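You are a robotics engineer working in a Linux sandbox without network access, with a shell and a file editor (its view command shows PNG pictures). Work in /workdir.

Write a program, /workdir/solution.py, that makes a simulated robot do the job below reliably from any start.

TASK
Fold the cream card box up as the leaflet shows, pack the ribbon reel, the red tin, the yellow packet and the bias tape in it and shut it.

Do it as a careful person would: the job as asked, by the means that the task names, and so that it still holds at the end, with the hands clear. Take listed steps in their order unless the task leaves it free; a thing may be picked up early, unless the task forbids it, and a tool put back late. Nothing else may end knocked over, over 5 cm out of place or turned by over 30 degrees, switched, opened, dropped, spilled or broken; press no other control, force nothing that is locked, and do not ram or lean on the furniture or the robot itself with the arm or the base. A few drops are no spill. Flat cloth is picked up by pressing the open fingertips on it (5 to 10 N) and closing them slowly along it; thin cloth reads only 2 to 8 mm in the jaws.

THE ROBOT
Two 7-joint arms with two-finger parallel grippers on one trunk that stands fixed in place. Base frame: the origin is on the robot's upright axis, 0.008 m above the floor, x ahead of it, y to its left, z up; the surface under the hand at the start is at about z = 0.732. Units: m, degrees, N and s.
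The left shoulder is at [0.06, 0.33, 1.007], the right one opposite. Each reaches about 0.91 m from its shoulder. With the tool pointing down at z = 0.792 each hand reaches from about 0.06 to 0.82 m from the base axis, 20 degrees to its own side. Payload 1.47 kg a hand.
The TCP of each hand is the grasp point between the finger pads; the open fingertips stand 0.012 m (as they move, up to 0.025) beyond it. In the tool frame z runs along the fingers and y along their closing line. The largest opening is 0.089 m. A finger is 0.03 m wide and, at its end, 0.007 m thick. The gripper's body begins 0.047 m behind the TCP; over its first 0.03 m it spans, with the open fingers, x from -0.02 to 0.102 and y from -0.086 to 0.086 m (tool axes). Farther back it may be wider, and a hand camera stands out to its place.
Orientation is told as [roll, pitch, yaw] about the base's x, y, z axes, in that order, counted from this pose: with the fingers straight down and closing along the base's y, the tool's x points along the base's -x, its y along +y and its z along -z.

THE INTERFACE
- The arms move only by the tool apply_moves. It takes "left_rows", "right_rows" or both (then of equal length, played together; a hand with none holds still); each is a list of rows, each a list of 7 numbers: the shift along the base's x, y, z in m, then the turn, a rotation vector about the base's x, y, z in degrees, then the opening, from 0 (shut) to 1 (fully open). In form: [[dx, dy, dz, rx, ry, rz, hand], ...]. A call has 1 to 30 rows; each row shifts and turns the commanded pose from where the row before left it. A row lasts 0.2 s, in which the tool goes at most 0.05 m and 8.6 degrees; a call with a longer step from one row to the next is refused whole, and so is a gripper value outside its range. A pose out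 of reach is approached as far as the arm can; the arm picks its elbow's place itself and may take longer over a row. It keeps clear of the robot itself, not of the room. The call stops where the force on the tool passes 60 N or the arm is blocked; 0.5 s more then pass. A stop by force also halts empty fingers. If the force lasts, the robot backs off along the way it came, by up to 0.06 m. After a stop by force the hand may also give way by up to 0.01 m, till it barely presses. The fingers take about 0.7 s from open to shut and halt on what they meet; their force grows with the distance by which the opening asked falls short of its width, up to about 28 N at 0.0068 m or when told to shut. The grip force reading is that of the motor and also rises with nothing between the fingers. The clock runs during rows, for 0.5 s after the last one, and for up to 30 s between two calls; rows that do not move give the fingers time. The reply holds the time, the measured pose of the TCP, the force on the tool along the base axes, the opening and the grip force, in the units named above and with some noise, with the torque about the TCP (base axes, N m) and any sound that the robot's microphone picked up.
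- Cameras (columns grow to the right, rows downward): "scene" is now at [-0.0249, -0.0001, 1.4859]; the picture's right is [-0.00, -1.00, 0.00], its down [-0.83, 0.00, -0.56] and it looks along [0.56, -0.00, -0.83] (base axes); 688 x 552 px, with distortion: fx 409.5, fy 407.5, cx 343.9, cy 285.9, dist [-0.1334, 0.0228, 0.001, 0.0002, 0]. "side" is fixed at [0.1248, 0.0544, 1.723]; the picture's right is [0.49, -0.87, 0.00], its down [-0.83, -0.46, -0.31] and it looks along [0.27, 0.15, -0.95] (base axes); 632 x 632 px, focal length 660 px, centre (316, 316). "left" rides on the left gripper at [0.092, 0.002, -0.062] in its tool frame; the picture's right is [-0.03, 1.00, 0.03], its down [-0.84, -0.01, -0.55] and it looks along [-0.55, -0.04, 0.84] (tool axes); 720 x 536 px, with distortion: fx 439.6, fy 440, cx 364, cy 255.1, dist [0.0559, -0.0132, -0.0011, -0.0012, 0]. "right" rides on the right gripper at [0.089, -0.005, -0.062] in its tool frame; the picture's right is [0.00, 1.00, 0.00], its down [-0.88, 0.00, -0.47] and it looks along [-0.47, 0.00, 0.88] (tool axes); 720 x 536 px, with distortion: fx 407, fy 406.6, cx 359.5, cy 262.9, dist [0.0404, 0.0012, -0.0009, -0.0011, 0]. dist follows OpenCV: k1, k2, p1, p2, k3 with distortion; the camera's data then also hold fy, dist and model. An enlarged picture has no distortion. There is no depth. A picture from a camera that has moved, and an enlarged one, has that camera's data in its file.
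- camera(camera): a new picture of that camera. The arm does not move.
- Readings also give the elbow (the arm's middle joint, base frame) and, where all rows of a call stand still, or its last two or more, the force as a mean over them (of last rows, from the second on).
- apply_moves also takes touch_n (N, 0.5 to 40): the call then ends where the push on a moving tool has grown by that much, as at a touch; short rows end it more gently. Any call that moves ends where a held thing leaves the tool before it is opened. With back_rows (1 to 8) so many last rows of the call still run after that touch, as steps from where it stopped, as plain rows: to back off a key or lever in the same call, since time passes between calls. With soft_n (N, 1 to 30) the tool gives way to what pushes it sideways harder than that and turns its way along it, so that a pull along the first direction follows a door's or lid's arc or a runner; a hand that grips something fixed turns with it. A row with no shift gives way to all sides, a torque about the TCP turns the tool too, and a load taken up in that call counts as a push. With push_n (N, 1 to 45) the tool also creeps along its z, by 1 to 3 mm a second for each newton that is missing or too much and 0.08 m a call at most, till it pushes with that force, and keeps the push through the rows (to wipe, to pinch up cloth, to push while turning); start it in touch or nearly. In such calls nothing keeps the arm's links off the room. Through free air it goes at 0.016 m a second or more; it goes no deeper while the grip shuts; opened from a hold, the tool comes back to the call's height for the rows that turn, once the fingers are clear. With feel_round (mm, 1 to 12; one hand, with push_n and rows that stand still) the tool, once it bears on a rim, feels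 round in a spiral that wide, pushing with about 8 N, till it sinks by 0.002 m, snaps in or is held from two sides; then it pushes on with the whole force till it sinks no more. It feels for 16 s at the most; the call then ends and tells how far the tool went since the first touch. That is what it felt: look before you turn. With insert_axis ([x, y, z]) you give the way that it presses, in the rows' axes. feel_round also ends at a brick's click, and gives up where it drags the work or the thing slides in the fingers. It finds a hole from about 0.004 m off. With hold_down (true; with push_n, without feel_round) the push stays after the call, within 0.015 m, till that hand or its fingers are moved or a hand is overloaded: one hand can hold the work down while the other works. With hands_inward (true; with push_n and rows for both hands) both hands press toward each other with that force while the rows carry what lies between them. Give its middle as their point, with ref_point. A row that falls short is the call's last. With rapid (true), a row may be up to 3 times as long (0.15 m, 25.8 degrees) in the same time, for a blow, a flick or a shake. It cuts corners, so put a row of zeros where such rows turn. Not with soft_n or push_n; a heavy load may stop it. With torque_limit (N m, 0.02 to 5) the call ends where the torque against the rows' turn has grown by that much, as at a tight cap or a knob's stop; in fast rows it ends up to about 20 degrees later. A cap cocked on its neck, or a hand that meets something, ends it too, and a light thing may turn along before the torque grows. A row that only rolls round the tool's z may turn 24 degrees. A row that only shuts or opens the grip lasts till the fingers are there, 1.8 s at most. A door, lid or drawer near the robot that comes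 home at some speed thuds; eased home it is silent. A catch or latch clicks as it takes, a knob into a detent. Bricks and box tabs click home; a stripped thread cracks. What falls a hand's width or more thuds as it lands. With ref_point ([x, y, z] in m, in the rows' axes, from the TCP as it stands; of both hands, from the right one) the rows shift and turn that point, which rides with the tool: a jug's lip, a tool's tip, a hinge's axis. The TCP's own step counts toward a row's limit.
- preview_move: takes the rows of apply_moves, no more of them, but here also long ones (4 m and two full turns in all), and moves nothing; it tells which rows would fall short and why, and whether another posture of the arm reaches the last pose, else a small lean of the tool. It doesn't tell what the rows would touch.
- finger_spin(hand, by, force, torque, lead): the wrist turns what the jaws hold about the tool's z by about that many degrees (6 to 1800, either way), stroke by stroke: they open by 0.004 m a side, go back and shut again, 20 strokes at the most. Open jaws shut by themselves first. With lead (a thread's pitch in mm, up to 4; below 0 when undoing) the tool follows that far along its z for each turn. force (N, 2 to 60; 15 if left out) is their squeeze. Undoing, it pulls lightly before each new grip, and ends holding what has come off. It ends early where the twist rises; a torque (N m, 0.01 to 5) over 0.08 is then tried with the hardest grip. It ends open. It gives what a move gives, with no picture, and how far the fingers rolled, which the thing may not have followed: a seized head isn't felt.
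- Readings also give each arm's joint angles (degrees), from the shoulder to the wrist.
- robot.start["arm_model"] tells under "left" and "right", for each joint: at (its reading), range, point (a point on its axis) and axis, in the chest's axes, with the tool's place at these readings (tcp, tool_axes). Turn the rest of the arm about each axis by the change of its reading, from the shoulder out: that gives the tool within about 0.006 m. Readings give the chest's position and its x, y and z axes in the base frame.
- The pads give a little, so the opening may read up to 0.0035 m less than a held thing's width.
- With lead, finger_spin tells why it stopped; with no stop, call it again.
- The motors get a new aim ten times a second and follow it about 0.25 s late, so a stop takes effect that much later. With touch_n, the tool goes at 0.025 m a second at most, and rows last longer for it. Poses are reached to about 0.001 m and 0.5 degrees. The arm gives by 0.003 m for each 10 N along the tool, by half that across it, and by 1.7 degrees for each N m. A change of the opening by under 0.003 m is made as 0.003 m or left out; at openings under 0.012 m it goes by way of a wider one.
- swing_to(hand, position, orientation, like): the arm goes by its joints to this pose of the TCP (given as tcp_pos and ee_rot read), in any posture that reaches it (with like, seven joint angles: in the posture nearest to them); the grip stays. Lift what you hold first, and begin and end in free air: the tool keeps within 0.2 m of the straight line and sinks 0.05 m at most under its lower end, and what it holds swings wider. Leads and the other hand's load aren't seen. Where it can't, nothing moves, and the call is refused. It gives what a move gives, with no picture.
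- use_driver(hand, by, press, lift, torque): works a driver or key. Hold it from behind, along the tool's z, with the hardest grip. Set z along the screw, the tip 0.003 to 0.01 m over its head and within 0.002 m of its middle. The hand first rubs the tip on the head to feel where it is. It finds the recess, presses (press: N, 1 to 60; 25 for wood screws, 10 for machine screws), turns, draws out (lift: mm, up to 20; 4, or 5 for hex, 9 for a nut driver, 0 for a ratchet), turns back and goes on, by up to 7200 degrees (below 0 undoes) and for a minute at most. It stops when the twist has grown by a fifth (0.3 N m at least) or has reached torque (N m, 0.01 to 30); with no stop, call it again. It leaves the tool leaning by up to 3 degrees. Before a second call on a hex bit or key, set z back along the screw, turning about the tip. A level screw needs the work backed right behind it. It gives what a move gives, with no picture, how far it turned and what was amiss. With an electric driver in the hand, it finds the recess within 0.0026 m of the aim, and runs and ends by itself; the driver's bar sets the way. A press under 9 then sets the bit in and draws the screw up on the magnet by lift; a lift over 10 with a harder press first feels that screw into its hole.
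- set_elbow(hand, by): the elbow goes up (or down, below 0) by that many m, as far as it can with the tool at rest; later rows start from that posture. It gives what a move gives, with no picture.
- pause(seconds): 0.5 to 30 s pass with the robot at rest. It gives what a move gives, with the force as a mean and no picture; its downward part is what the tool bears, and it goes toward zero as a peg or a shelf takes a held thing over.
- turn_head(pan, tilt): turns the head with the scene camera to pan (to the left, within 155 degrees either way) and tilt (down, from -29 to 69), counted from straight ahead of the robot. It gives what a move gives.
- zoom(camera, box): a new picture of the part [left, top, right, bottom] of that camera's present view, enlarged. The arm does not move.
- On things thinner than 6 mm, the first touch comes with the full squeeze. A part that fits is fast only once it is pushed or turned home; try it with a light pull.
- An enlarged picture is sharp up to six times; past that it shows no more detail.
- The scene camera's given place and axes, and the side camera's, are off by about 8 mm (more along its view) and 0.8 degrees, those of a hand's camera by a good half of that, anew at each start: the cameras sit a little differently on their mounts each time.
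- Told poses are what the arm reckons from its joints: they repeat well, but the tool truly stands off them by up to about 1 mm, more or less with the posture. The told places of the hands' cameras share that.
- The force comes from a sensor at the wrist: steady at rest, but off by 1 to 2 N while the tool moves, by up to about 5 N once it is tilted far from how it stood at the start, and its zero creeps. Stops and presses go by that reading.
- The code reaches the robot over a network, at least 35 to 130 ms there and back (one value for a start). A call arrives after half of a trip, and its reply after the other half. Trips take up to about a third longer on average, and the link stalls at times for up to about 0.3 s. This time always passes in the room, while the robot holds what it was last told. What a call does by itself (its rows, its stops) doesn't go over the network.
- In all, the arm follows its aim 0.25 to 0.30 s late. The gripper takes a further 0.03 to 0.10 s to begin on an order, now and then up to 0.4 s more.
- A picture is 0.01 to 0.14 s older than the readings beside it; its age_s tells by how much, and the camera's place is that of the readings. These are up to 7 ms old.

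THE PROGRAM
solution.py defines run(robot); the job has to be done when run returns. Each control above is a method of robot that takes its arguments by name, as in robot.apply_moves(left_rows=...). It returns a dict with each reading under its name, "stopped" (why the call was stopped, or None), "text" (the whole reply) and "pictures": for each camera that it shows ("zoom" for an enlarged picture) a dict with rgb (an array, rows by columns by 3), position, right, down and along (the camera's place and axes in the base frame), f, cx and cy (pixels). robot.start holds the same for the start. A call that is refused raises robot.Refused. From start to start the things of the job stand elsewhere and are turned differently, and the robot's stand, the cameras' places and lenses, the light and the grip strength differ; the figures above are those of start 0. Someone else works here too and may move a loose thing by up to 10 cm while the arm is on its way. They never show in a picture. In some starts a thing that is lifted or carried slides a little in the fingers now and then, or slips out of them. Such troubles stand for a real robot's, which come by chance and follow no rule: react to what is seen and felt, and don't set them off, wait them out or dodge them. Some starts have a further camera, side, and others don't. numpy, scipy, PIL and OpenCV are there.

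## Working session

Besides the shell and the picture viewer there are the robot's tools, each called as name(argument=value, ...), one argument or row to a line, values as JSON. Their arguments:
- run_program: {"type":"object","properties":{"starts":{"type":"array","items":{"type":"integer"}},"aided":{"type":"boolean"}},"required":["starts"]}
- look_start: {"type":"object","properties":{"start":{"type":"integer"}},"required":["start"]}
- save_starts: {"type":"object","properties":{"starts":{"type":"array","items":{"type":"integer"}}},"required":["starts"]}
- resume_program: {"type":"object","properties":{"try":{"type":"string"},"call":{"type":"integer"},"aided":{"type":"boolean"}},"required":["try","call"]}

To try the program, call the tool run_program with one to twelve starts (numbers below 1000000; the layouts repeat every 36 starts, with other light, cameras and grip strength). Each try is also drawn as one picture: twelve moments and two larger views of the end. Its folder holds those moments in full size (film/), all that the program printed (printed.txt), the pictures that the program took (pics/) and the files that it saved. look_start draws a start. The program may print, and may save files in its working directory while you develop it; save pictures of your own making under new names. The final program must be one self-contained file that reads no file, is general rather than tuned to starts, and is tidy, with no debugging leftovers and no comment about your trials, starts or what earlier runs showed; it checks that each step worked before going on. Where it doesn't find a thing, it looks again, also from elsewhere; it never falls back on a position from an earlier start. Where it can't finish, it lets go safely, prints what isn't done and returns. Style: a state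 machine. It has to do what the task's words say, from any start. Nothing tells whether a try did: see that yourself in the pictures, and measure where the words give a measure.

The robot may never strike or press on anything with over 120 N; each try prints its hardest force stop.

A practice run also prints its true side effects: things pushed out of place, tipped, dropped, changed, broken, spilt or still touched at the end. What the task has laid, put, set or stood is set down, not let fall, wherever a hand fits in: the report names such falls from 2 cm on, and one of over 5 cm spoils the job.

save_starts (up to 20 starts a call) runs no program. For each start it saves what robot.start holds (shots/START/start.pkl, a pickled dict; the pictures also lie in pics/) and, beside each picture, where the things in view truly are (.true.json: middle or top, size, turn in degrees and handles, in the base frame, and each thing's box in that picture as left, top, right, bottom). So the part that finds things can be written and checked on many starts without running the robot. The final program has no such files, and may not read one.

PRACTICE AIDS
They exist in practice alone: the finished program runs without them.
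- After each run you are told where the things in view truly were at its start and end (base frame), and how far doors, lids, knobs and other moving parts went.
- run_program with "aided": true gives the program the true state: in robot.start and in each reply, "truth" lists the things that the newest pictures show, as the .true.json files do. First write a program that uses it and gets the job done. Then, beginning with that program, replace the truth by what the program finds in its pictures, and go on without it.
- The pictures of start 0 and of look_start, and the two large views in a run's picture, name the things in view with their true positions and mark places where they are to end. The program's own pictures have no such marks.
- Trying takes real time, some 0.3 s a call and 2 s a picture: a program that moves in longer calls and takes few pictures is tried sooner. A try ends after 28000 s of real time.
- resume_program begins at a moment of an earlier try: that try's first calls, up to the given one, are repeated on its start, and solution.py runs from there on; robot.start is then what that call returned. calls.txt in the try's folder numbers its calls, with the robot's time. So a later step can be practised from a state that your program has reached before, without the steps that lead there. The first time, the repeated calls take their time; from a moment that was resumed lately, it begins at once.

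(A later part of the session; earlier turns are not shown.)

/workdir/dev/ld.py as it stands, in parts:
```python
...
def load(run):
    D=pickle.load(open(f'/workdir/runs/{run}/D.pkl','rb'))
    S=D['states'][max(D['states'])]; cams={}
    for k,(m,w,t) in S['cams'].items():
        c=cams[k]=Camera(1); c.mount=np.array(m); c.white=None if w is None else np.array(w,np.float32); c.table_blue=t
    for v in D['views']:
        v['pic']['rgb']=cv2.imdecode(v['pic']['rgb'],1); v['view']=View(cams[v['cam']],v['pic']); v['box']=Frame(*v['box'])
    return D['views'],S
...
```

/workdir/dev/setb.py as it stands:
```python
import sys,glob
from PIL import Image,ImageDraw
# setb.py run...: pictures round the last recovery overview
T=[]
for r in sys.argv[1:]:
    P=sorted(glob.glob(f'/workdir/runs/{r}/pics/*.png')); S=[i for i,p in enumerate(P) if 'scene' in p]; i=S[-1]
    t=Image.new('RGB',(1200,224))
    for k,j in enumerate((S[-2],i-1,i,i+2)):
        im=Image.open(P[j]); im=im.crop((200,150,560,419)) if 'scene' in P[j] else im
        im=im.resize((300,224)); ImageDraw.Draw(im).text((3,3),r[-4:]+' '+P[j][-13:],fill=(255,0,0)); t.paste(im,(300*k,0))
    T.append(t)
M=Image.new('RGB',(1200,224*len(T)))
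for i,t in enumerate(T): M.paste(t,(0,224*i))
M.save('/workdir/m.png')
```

View /workdir/runs/137_start1068/film.png

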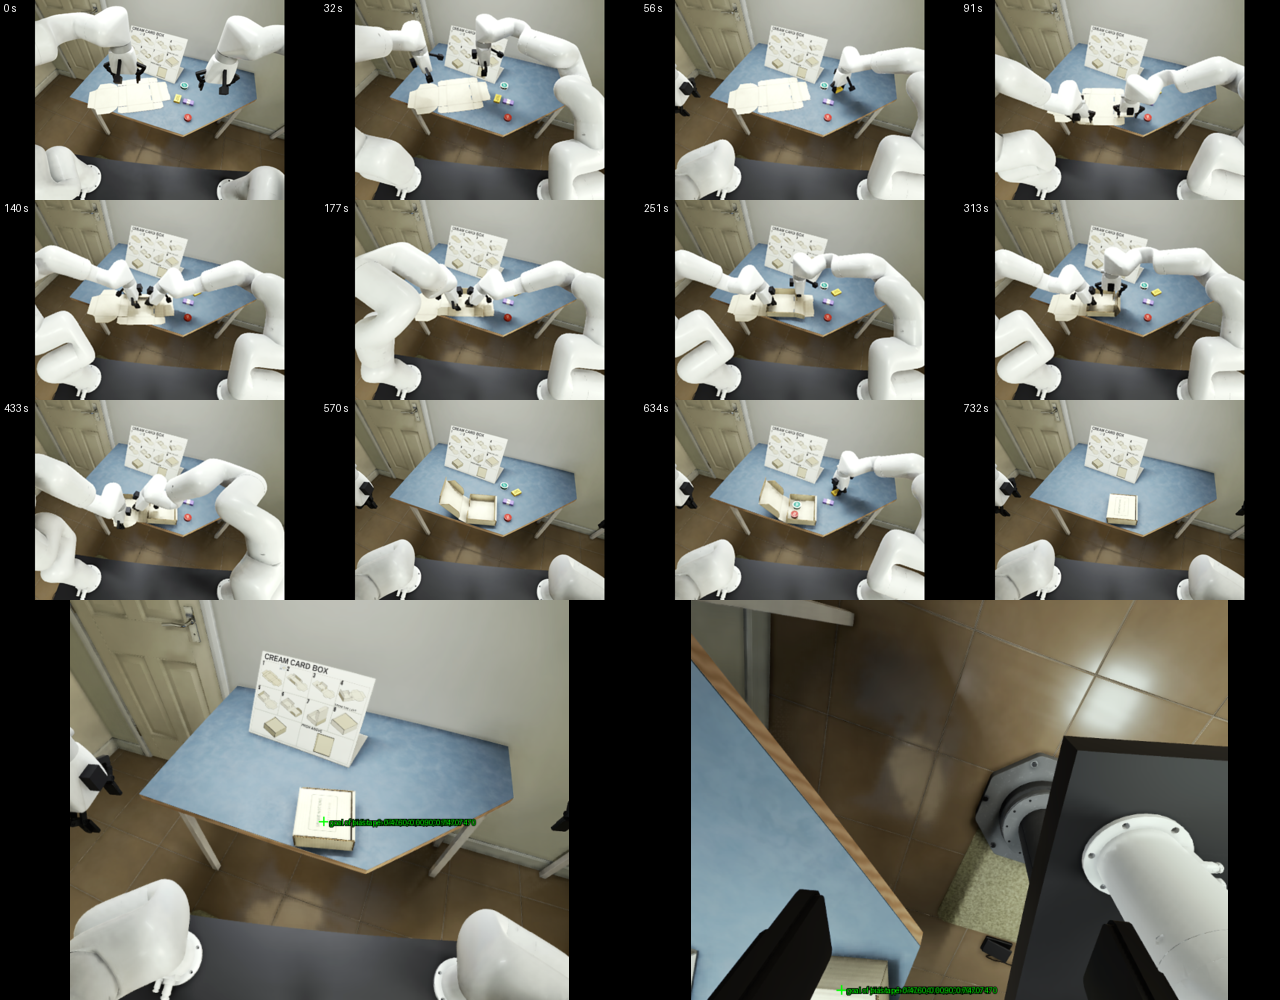

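View /workdir/m.png

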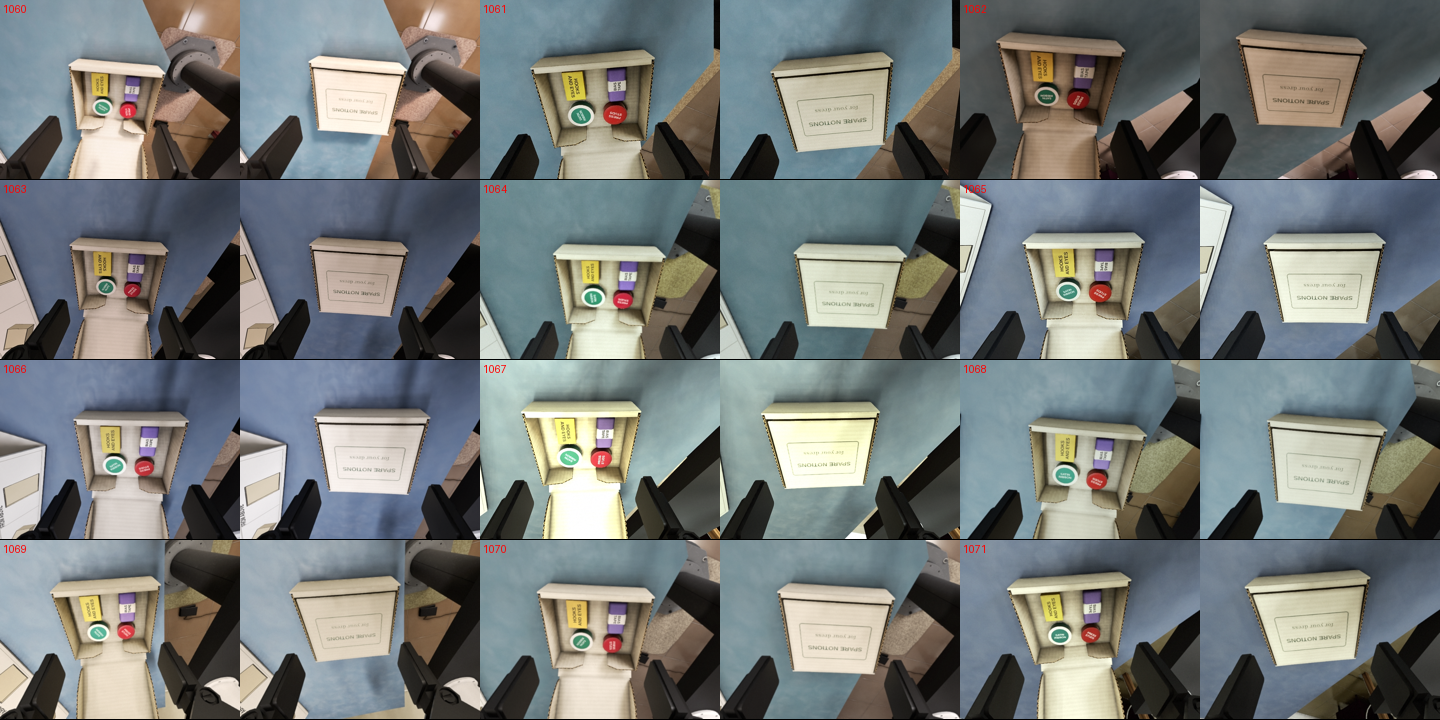

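```bash
cd /workdir && python3 dev/setb.py 137_start1062 137_start1060 && cat runs/137_start1060/printed.txt && ls runs/137_start1060/pics | grep png | tr '\n' ' ' && echo && ls runs/137_start1061/pics | grep png | tr '\n' ' '; echo; grep -il "thud" runs/136_*/calls.txt runs/137_*/calls.txt; sed -n 270,410p runs/137_start1060/calls.txt | cut -c1-140 | head -30
```

```text
The box is folded, packed and shut.
000_left.png 000_right.png 000_scene.png 000_side.png 004_scene.png 005_zoom.png 016_right.png 020_left.png 023_left.png 029_right.png 033_right.png 048_right.png 051_right.png 066_left.png 082_left.png 086_left.png 095_left.png 114_left.png 135_left.png 146_left.png 156_left.png 161_right.png 167_right.png 178_right.png 188_right.png 219_right.png 227_right.png 229_left.png 236_left.png 254_left.png 271_left.png 274_left.png 282_left.png 297_right.png 322_scene.png 324_right.png 327_right.png 330_right.png 340_right.png 344_right.png 347_right.png 359_right.png 362_right.png 365_right.png 376_right.png 380_right.png 383_right.png 392_right.png 395_right.png 399_scene.png 402_right.png 412_right.png 415_right.png 418_right.png 428_right.png 430_right.png 452_right.png 
000_left.png 000_right.png 000_scene.png 000_side.png 004_scene.png 005_zoom.png 017_right.png 020_left.png 024_left.png 030_right.png 034_right.png 047_left.png 063_left.png 067_left.png 075_left.png 094_left.png 112_left.png 123_left.png 134_left.png 138_right.png 146_right.png 158_right.png 168_right.png 204_right.png 207_right.png 217_right.png 225_right.png 227_left.png 234_left.png 251_left.png 267_left.png 270_left.png 277_left.png 293_right.png 319_scene.png 321_right.png 324_right.png 327_right.png 336_right.png 340_right.png 343_right.png 352_right.png 355_right.png 358_right.png 368_right.png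 371_right.png 374_right.png 384_right.png 386_right.png 408_right.png 
270 590.2 s apply_moves
271 592.4 s apply_moves
272 594.6 s apply_moves
273 598.2 s swing_to
274 600.4 s apply_moves
275 602.7 s swing_to
276 602.7 s camera
277 607.3 s apply_moves
278 607.3 s camera
279 610.1 s apply_moves
280 610.9 s apply_moves
281 611.0 s camera
282 612.9 s apply_moves
283 613.9 s apply_moves
284 613.9 s camera
285 615.0 s apply_moves
286 616.6 s apply_moves
287 619.2 s apply_moves
288 621.4 s apply_moves
289 624.8 s apply_moves
290 627.3 s apply_moves
291 628.9 s apply_moves
292 630.3 s apply_moves
293 633.1 s apply_moves
294 633.2 s camera
295 635.9 s apply_moves
296 636.7 s apply_moves
297 636.8 s camera
298 638.3 s apply_moves
299 639.5 s apply_moves
```

View /workdir/runs/137_start1060/film.png

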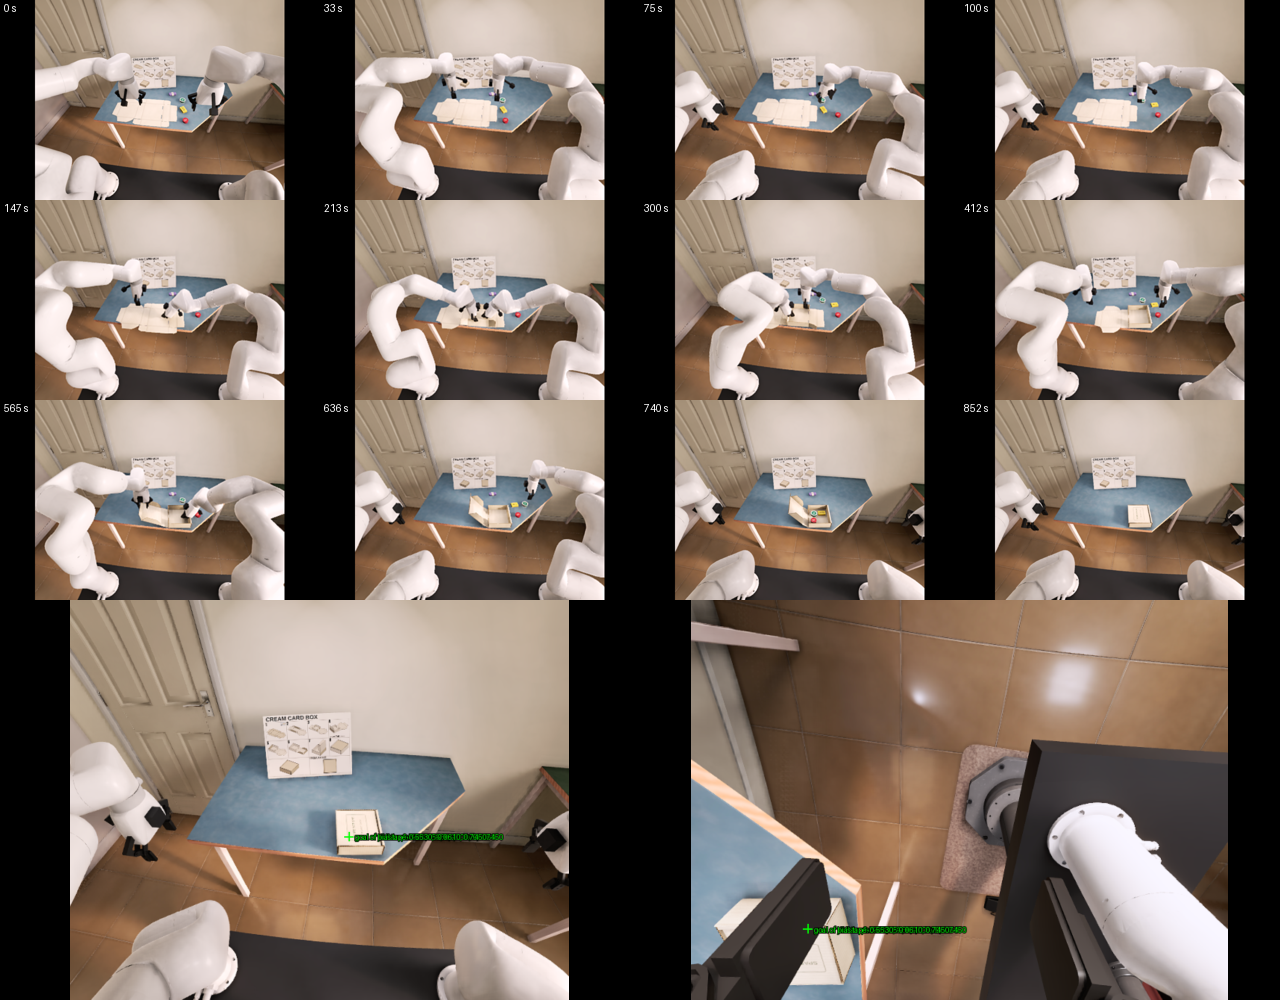

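View /workdir/m.png

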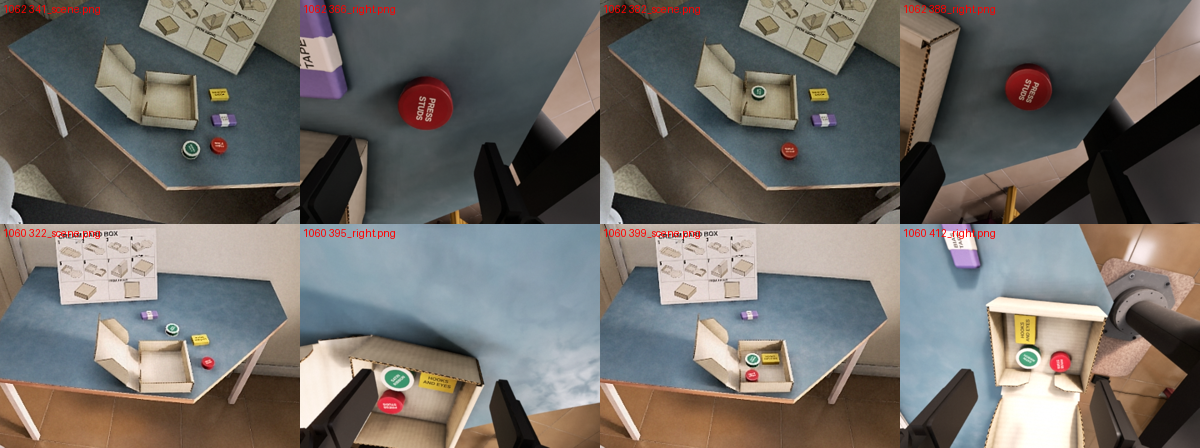

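```bash
cd /workdir && python3 - <<'E'
from PIL import Image, ImageDraw
import json
r='runs/137_start1060/pics/'
N=['392_right','395_right','399_scene','402_right','412_right','415_right','418_right','428_right']
M=Image.new('RGB',(1440,536))
for i,n in enumerate(N):
    im=Image.open(r+n+'.png').resize((360,268)); ImageDraw.Draw(im).text((3,3),n,fill=(255,0,0)); M.paste(im,(360*(i%4),268*(i//4)))
    j=json.load(open(r+n+'.json')); print(n,j.get('position'))
M.save('m2.png')
E
grep -n "def " src/f_job.py | head -80; sed -n 330,380p runs/137_start1060/calls.txt | tr '\n' ';'
```

```text
392_right [0.5621, -0.2074, 0.9988]
395_right [0.7647, -0.0503, 0.9286]
399_scene [-0.0125, 0.0082, 1.5035]
402_right [0.8428, -0.0047, 0.9356]
412_right [0.5629, -0.2073, 0.9983]
415_right [0.7093, -0.2931, 0.9293]
418_right [0.7094, -0.2923, 0.8974]
428_right [0.5625, -0.2068, 0.9995]
38:    def __init__(self, robot):
50:    def box(self):
54:    def effort(self):
59:    def make_do(self):
63:    def run(self):
78:    def recover(self):
85:    def finish(self):
94:    def let_go(self):
108:    def travel(self, hand, goal):
111:    def against(self, hand, pose, force):
114:    def force(self, hand):
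117:    def hold(self, hand, v, lean, load, height):
125:    def off_seat(self, hand):
128:    def check_seat(self, hand):
132:    def brace(self, hand, force):
137:    def unload(self, hand):
141:    def pin(self, hand, v, lean, watch):
151:    def withdraw(self, hand, v):
157:    def pry(self, hand, pad, hinge, outward, length, angle):
163:        def at(radius, height, push=0, support=0):
167:        def swung(a):
189:    def fold_up(self, name, along, length, overfold=None):
199:        def at(radius, height, pitched=0):
202:        def on_face(a, gap=0):
226:    def fold_ear(self, hand, su, sv):
233:        def at(inward, beyond, opening, height=22):
246:    def survey(self):
250:    def place_blank(self):
260:    def sides(self):
270:    def back_ears(self):
277:    def front_ears(self):
282:    def fold_ears(self, hand, sv):
288:    def hold_for_front(self):
292:    def front_wall(self):
298:        def at(radius, angle, drop):
314:    def inner_wall(self):
325:    def low_finger(self, v, height, push=0, press=0, side=NEAR):
330:    def roll_wall(self):
332:        def rolling(edge, rim, inner, lever):
349:    def roll_wall_again(self):
351:        def straddle(heel, toe):
355:        def pivot(angle):
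369:    def latch_wall(self, side):
371:        def bear_on(*steps, settle):
393:    def place_tray(self):
402:    def wings(self):
411:    def flap(self):
419:    def back_wall(self):
431:    def pull_lid(self):
433:        def at(angle, flap, opening, pull=0):
448:    def push_lid(self):
450:        def at(radius, angle):
461:    def make_room(self, *stages):
476:    def way_to(self, place):
480:    def check_place(self, place):
484:    def carry_blank(self, place):
490:        def play(steps, **options):
510:    def draw_tray(self, place):
524:    def plan_grasp(self, name, former=None):
529:    def home_in(self, name):
546:    def pick(self, name):
563:    def carry(self, name, grasp, spot, facing):
583:    def set_down(self):
591:    def release(self):
598:    def park(self, name, grasp, clear):
605:    def is_packed(self, name):
613:    def pack(self):
634:    def shut(self):
646:    def hold_rim(self):
661:    def astride(self, lean, v=89, height=44):
665:    def tip_lid(self):
671:    def tuck_flap(self):
673:        def tip(v, height, lean=0):
686:    def press_lid(self):
694:def run(robot):
330 708.4 s apply_moves;331 708.5 s camera;332 710.0 s apply_moves;333 711.2 s apply_moves;334 711.2 s camera;335 712.5 s apply_moves;336 714.1 s apply_moves;337 716.3 s apply_moves;338 719.7 s apply_moves;339 723.5 s apply_moves;340 725.1 s apply_moves;341 726.5 s apply_moves;342 728.1 s apply_moves;343 728.1 s camera;344 732.1 s apply_moves;345 732.9 s apply_moves;346 733.0 s camera;347 734.6 s swing_to;348 737.0 s apply_moves;349 739.8 s swing_to;350 739.9 s camera;351 745.5 s apply_moves;352 747.5 s apply_moves;353 747.5 s camera;354 748.6 s apply_moves;355 750.2 s apply_moves;356 752.6 s apply_moves;357 757.2 s apply_moves;358 759.6 s apply_moves;359 761.2 s apply_moves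;360 762.8 s apply_moves;361 766.6 s apply_moves;362 767.4 s apply_moves;363 767.5 s camera;364 770.0 s apply_moves;365 770.8 s apply_moves;366 770.9 s camera;367 772.3 s apply_moves;368 773.6 s apply_moves;369 773.7 s camera;370 775.6 s apply_moves;371 777.2 s apply_moves;372 779.6 s apply_moves;373 784.4 s apply_moves;374 788.1 s apply_moves;375 789.7 s apply_moves;376 791.1 s apply_moves;377 792.7 s apply_moves;378 792.8 s camera;379 794.7 s apply_moves;380 794.8 s camera;
```

View /workdir/m2.png

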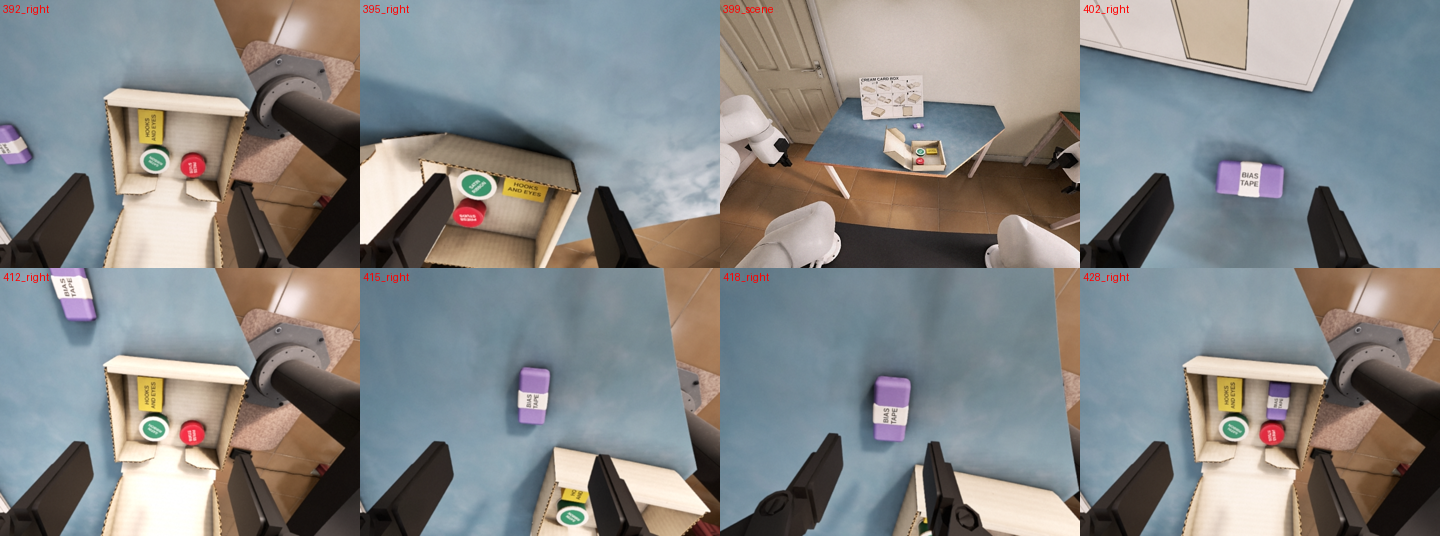

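```bash
cd /workdir && sed -n 520,635p src/f_job.py
```

```text
        self.arms.move(RIGHT, [tip.at(grip, frame=place, opening=40)], settle=2)

    # ------------------------------------------------------------ moving the items

    def plan_grasp(self, name, former=None):
        bench = self.bench
        return choose_grasp(bench.items[name], bench.others(name), bench.room, bench.from_walls,
                            self.shunned[name], former)

    def home_in(self, name):
        """Hover over an item, till it is seen to lie right under the fingers."""
        bench, grasp = self.bench, None
        view = bench.view_from(RIGHT, bench.items[name].centre + 120 * UP, self.plan_grasp(name).facing)
        for _ in range(5):
            seen = name in bench.measure_items(view)
            if not seen:
                self.shunned[name] += [grasp.facing] if grasp else []
                bench.spot_items(bench.overview(), [name])
            grasp = self.plan_grasp(name, grasp)
            hover, aim = grasp.at(bench.items[name].centre + 60 * UP), self.arms.aim[RIGHT]
            if seen and np.linalg.norm(hover.position - aim.position) < 4 and abs(wrap(hover.facing - aim.facing)) < 8:
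                return grasp
            self.travel(RIGHT, hover)
            view = bench.view(RIGHT)
        raise Setback(f"the {name} cannot be seen from close by")

    def pick(self, name):
        grasp = self.home_in(name)
        low = grasp.at(self.bench.items[name].centre)
        self.arms.move(RIGHT, [low.shifted(25 * UP)], pace=20)
        if self.arms.move(RIGHT, [low], pace=5, touch_n=7):
            self.shunned[name] += [grasp.facing, grasp.facing + 180]
            raise Setback(f"the fingers met something beside the {name}")
        # Packets would crush in a hard grip, and the jaws make small steps only from wider open.
        for opening in grasp.width - np.arange(4, 15, 1.5):
            self.arms.move(RIGHT, [low._replace(opening=opening + slack) for slack in (4, 4, 4, 0)], settle=3)
            if self.arms.grip(RIGHT) > (8 if name in ROUND else 3.5):
                self.arms.carrying = True
                self.shunned[name].clear()
                return grasp
        self.arms.move(RIGHT, [low], settle=2)
        raise Setback(f"the {name} is not in the fingers")

    def carry(self, name, grasp, spot, facing):
        """Carry the held item low, but over the box's walls, to a spot, and set it down.

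        If it meets something on its way down, it is taken back.
        """
        item, start, path = self.bench.items[name], self.arms.aim[RIGHT], []
        goal = grasp._replace(facing=facing, opening=start.opening).at(spot)
        for pose in [start] * 2 + self.arms.track(RIGHT, [goal], 20, 8):
            over_box = outside([(90, -85, 335)], self.box, pose.position) < item.length / 2 + 45
            path.append(pose.shifted(UP * (WALL_TOP + 12 if over_box and "front" in self.bench.folds else 32)))
        self.arms.move(RIGHT, path, pace=20, settle=1)
        if self.arms.grip(RIGHT) < 1:
            raise Setback(f"the {name} slipped out of the fingers")
        self.arms.move(RIGHT, [goal.shifted(-4 * UP)], pace=5, touch_n=4)
        if self.arms.pose(RIGHT).position[2] > goal.position[2] + (25 if self.make_do else 13):
            self.arms.move(RIGHT, path[-1:] + path[::-1], pace=20, settle=1)
            raise Setback(f"the {name} met something on its way down")
        self.release()
        self.bench.items[name] = item._replace(centre=spot, yaw=item.yaw + facing - grasp.facing)

    def set_down(self):
        """If the item is still in the fingers, lower it till it stands on something, and leave it."""
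        aim = self.arms.aim[RIGHT]
        self.arms.carrying = False
        if self.arms.grip(RIGHT) >= 1:
            self.arms.move(RIGHT, [aim.shifted((self.box.z - aim.position[2]) * UP)], pace=5, touch_n=4)
            self.release()

    def release(self):
        """Open just enough to leave the item, and rise."""
        self.arms.carrying = False
        loose = self.arms.aim[RIGHT]._replace(opening=self.arms.pose(RIGHT).opening + 9)
        self.arms.move(RIGHT, [loose], settle=3)
        self.arms.move(RIGHT, [loose.shifted(70 * UP)], pace=20)

    def park(self, name, grasp, clear):
        """Set the held item down on a free spot, turned so that it is easy to take again."""
        item = self.bench.items[name]
        spot = choose_parking(item, self.bench.others(name), self.bench.room, clear)
        spin = 0 if name in ROUND else wrap(bearing(spot - SHOULDER[RIGHT]) - 90 - item.yaw, 180)
        self.carry(name, grasp, spot, allowed_facing(RIGHT, spot, grasp.facing + spin))

    def is_packed(self, name):
        """Whether an item was set down in the box and lies clear of where the wings and the flap will go."""
        if name not in self.placed and not self.make_do:
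            return False
        item = self.bench.items[name]
        lining, _ = along_outline(np.array([(80, -67, 0), (80, 76, 0), (-80, 76, 0), (-80, -67, 0)]))
        return self.bench.in_box(item) and item.distance(self.box.point(lining)).min() > 0

    def pack(self):
        """Move one item; the state comes again till a look into the box shows all four."""
        bench = self.bench
        seen = bench.measure_items(bench.locate(RIGHT, -60))
        unsure = [name for name in SLOTS if self.is_packed(name) and name not in seen]
        if unsure:
            bench.spot_items(bench.overview(), unsure)
        name = next((name for name in SLOTS if not self.is_packed(name)), None)
        if name is None:
            return State.SHUT
        self.placed.discard(name)
        grasp = self.pick(name)
        if grasp.pitch or grasp.width > bench.items[name].width:
            self.park(name, grasp, clearance(LID_STAGE, self.box, self.box, WORKSPACE.xy))
        else:
            self.carry(name, grasp, self.box.point((*next(self.slots[name]), CARD)), self.box.yaw + FACING[RIGHT])
            self.placed.add(name)
        return State.PACK

    # ------------------------------------------------------------ shutting

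    def shut(self):
        """The left hand tips the lid over and lowers it while the right tucks the flap in."""
```

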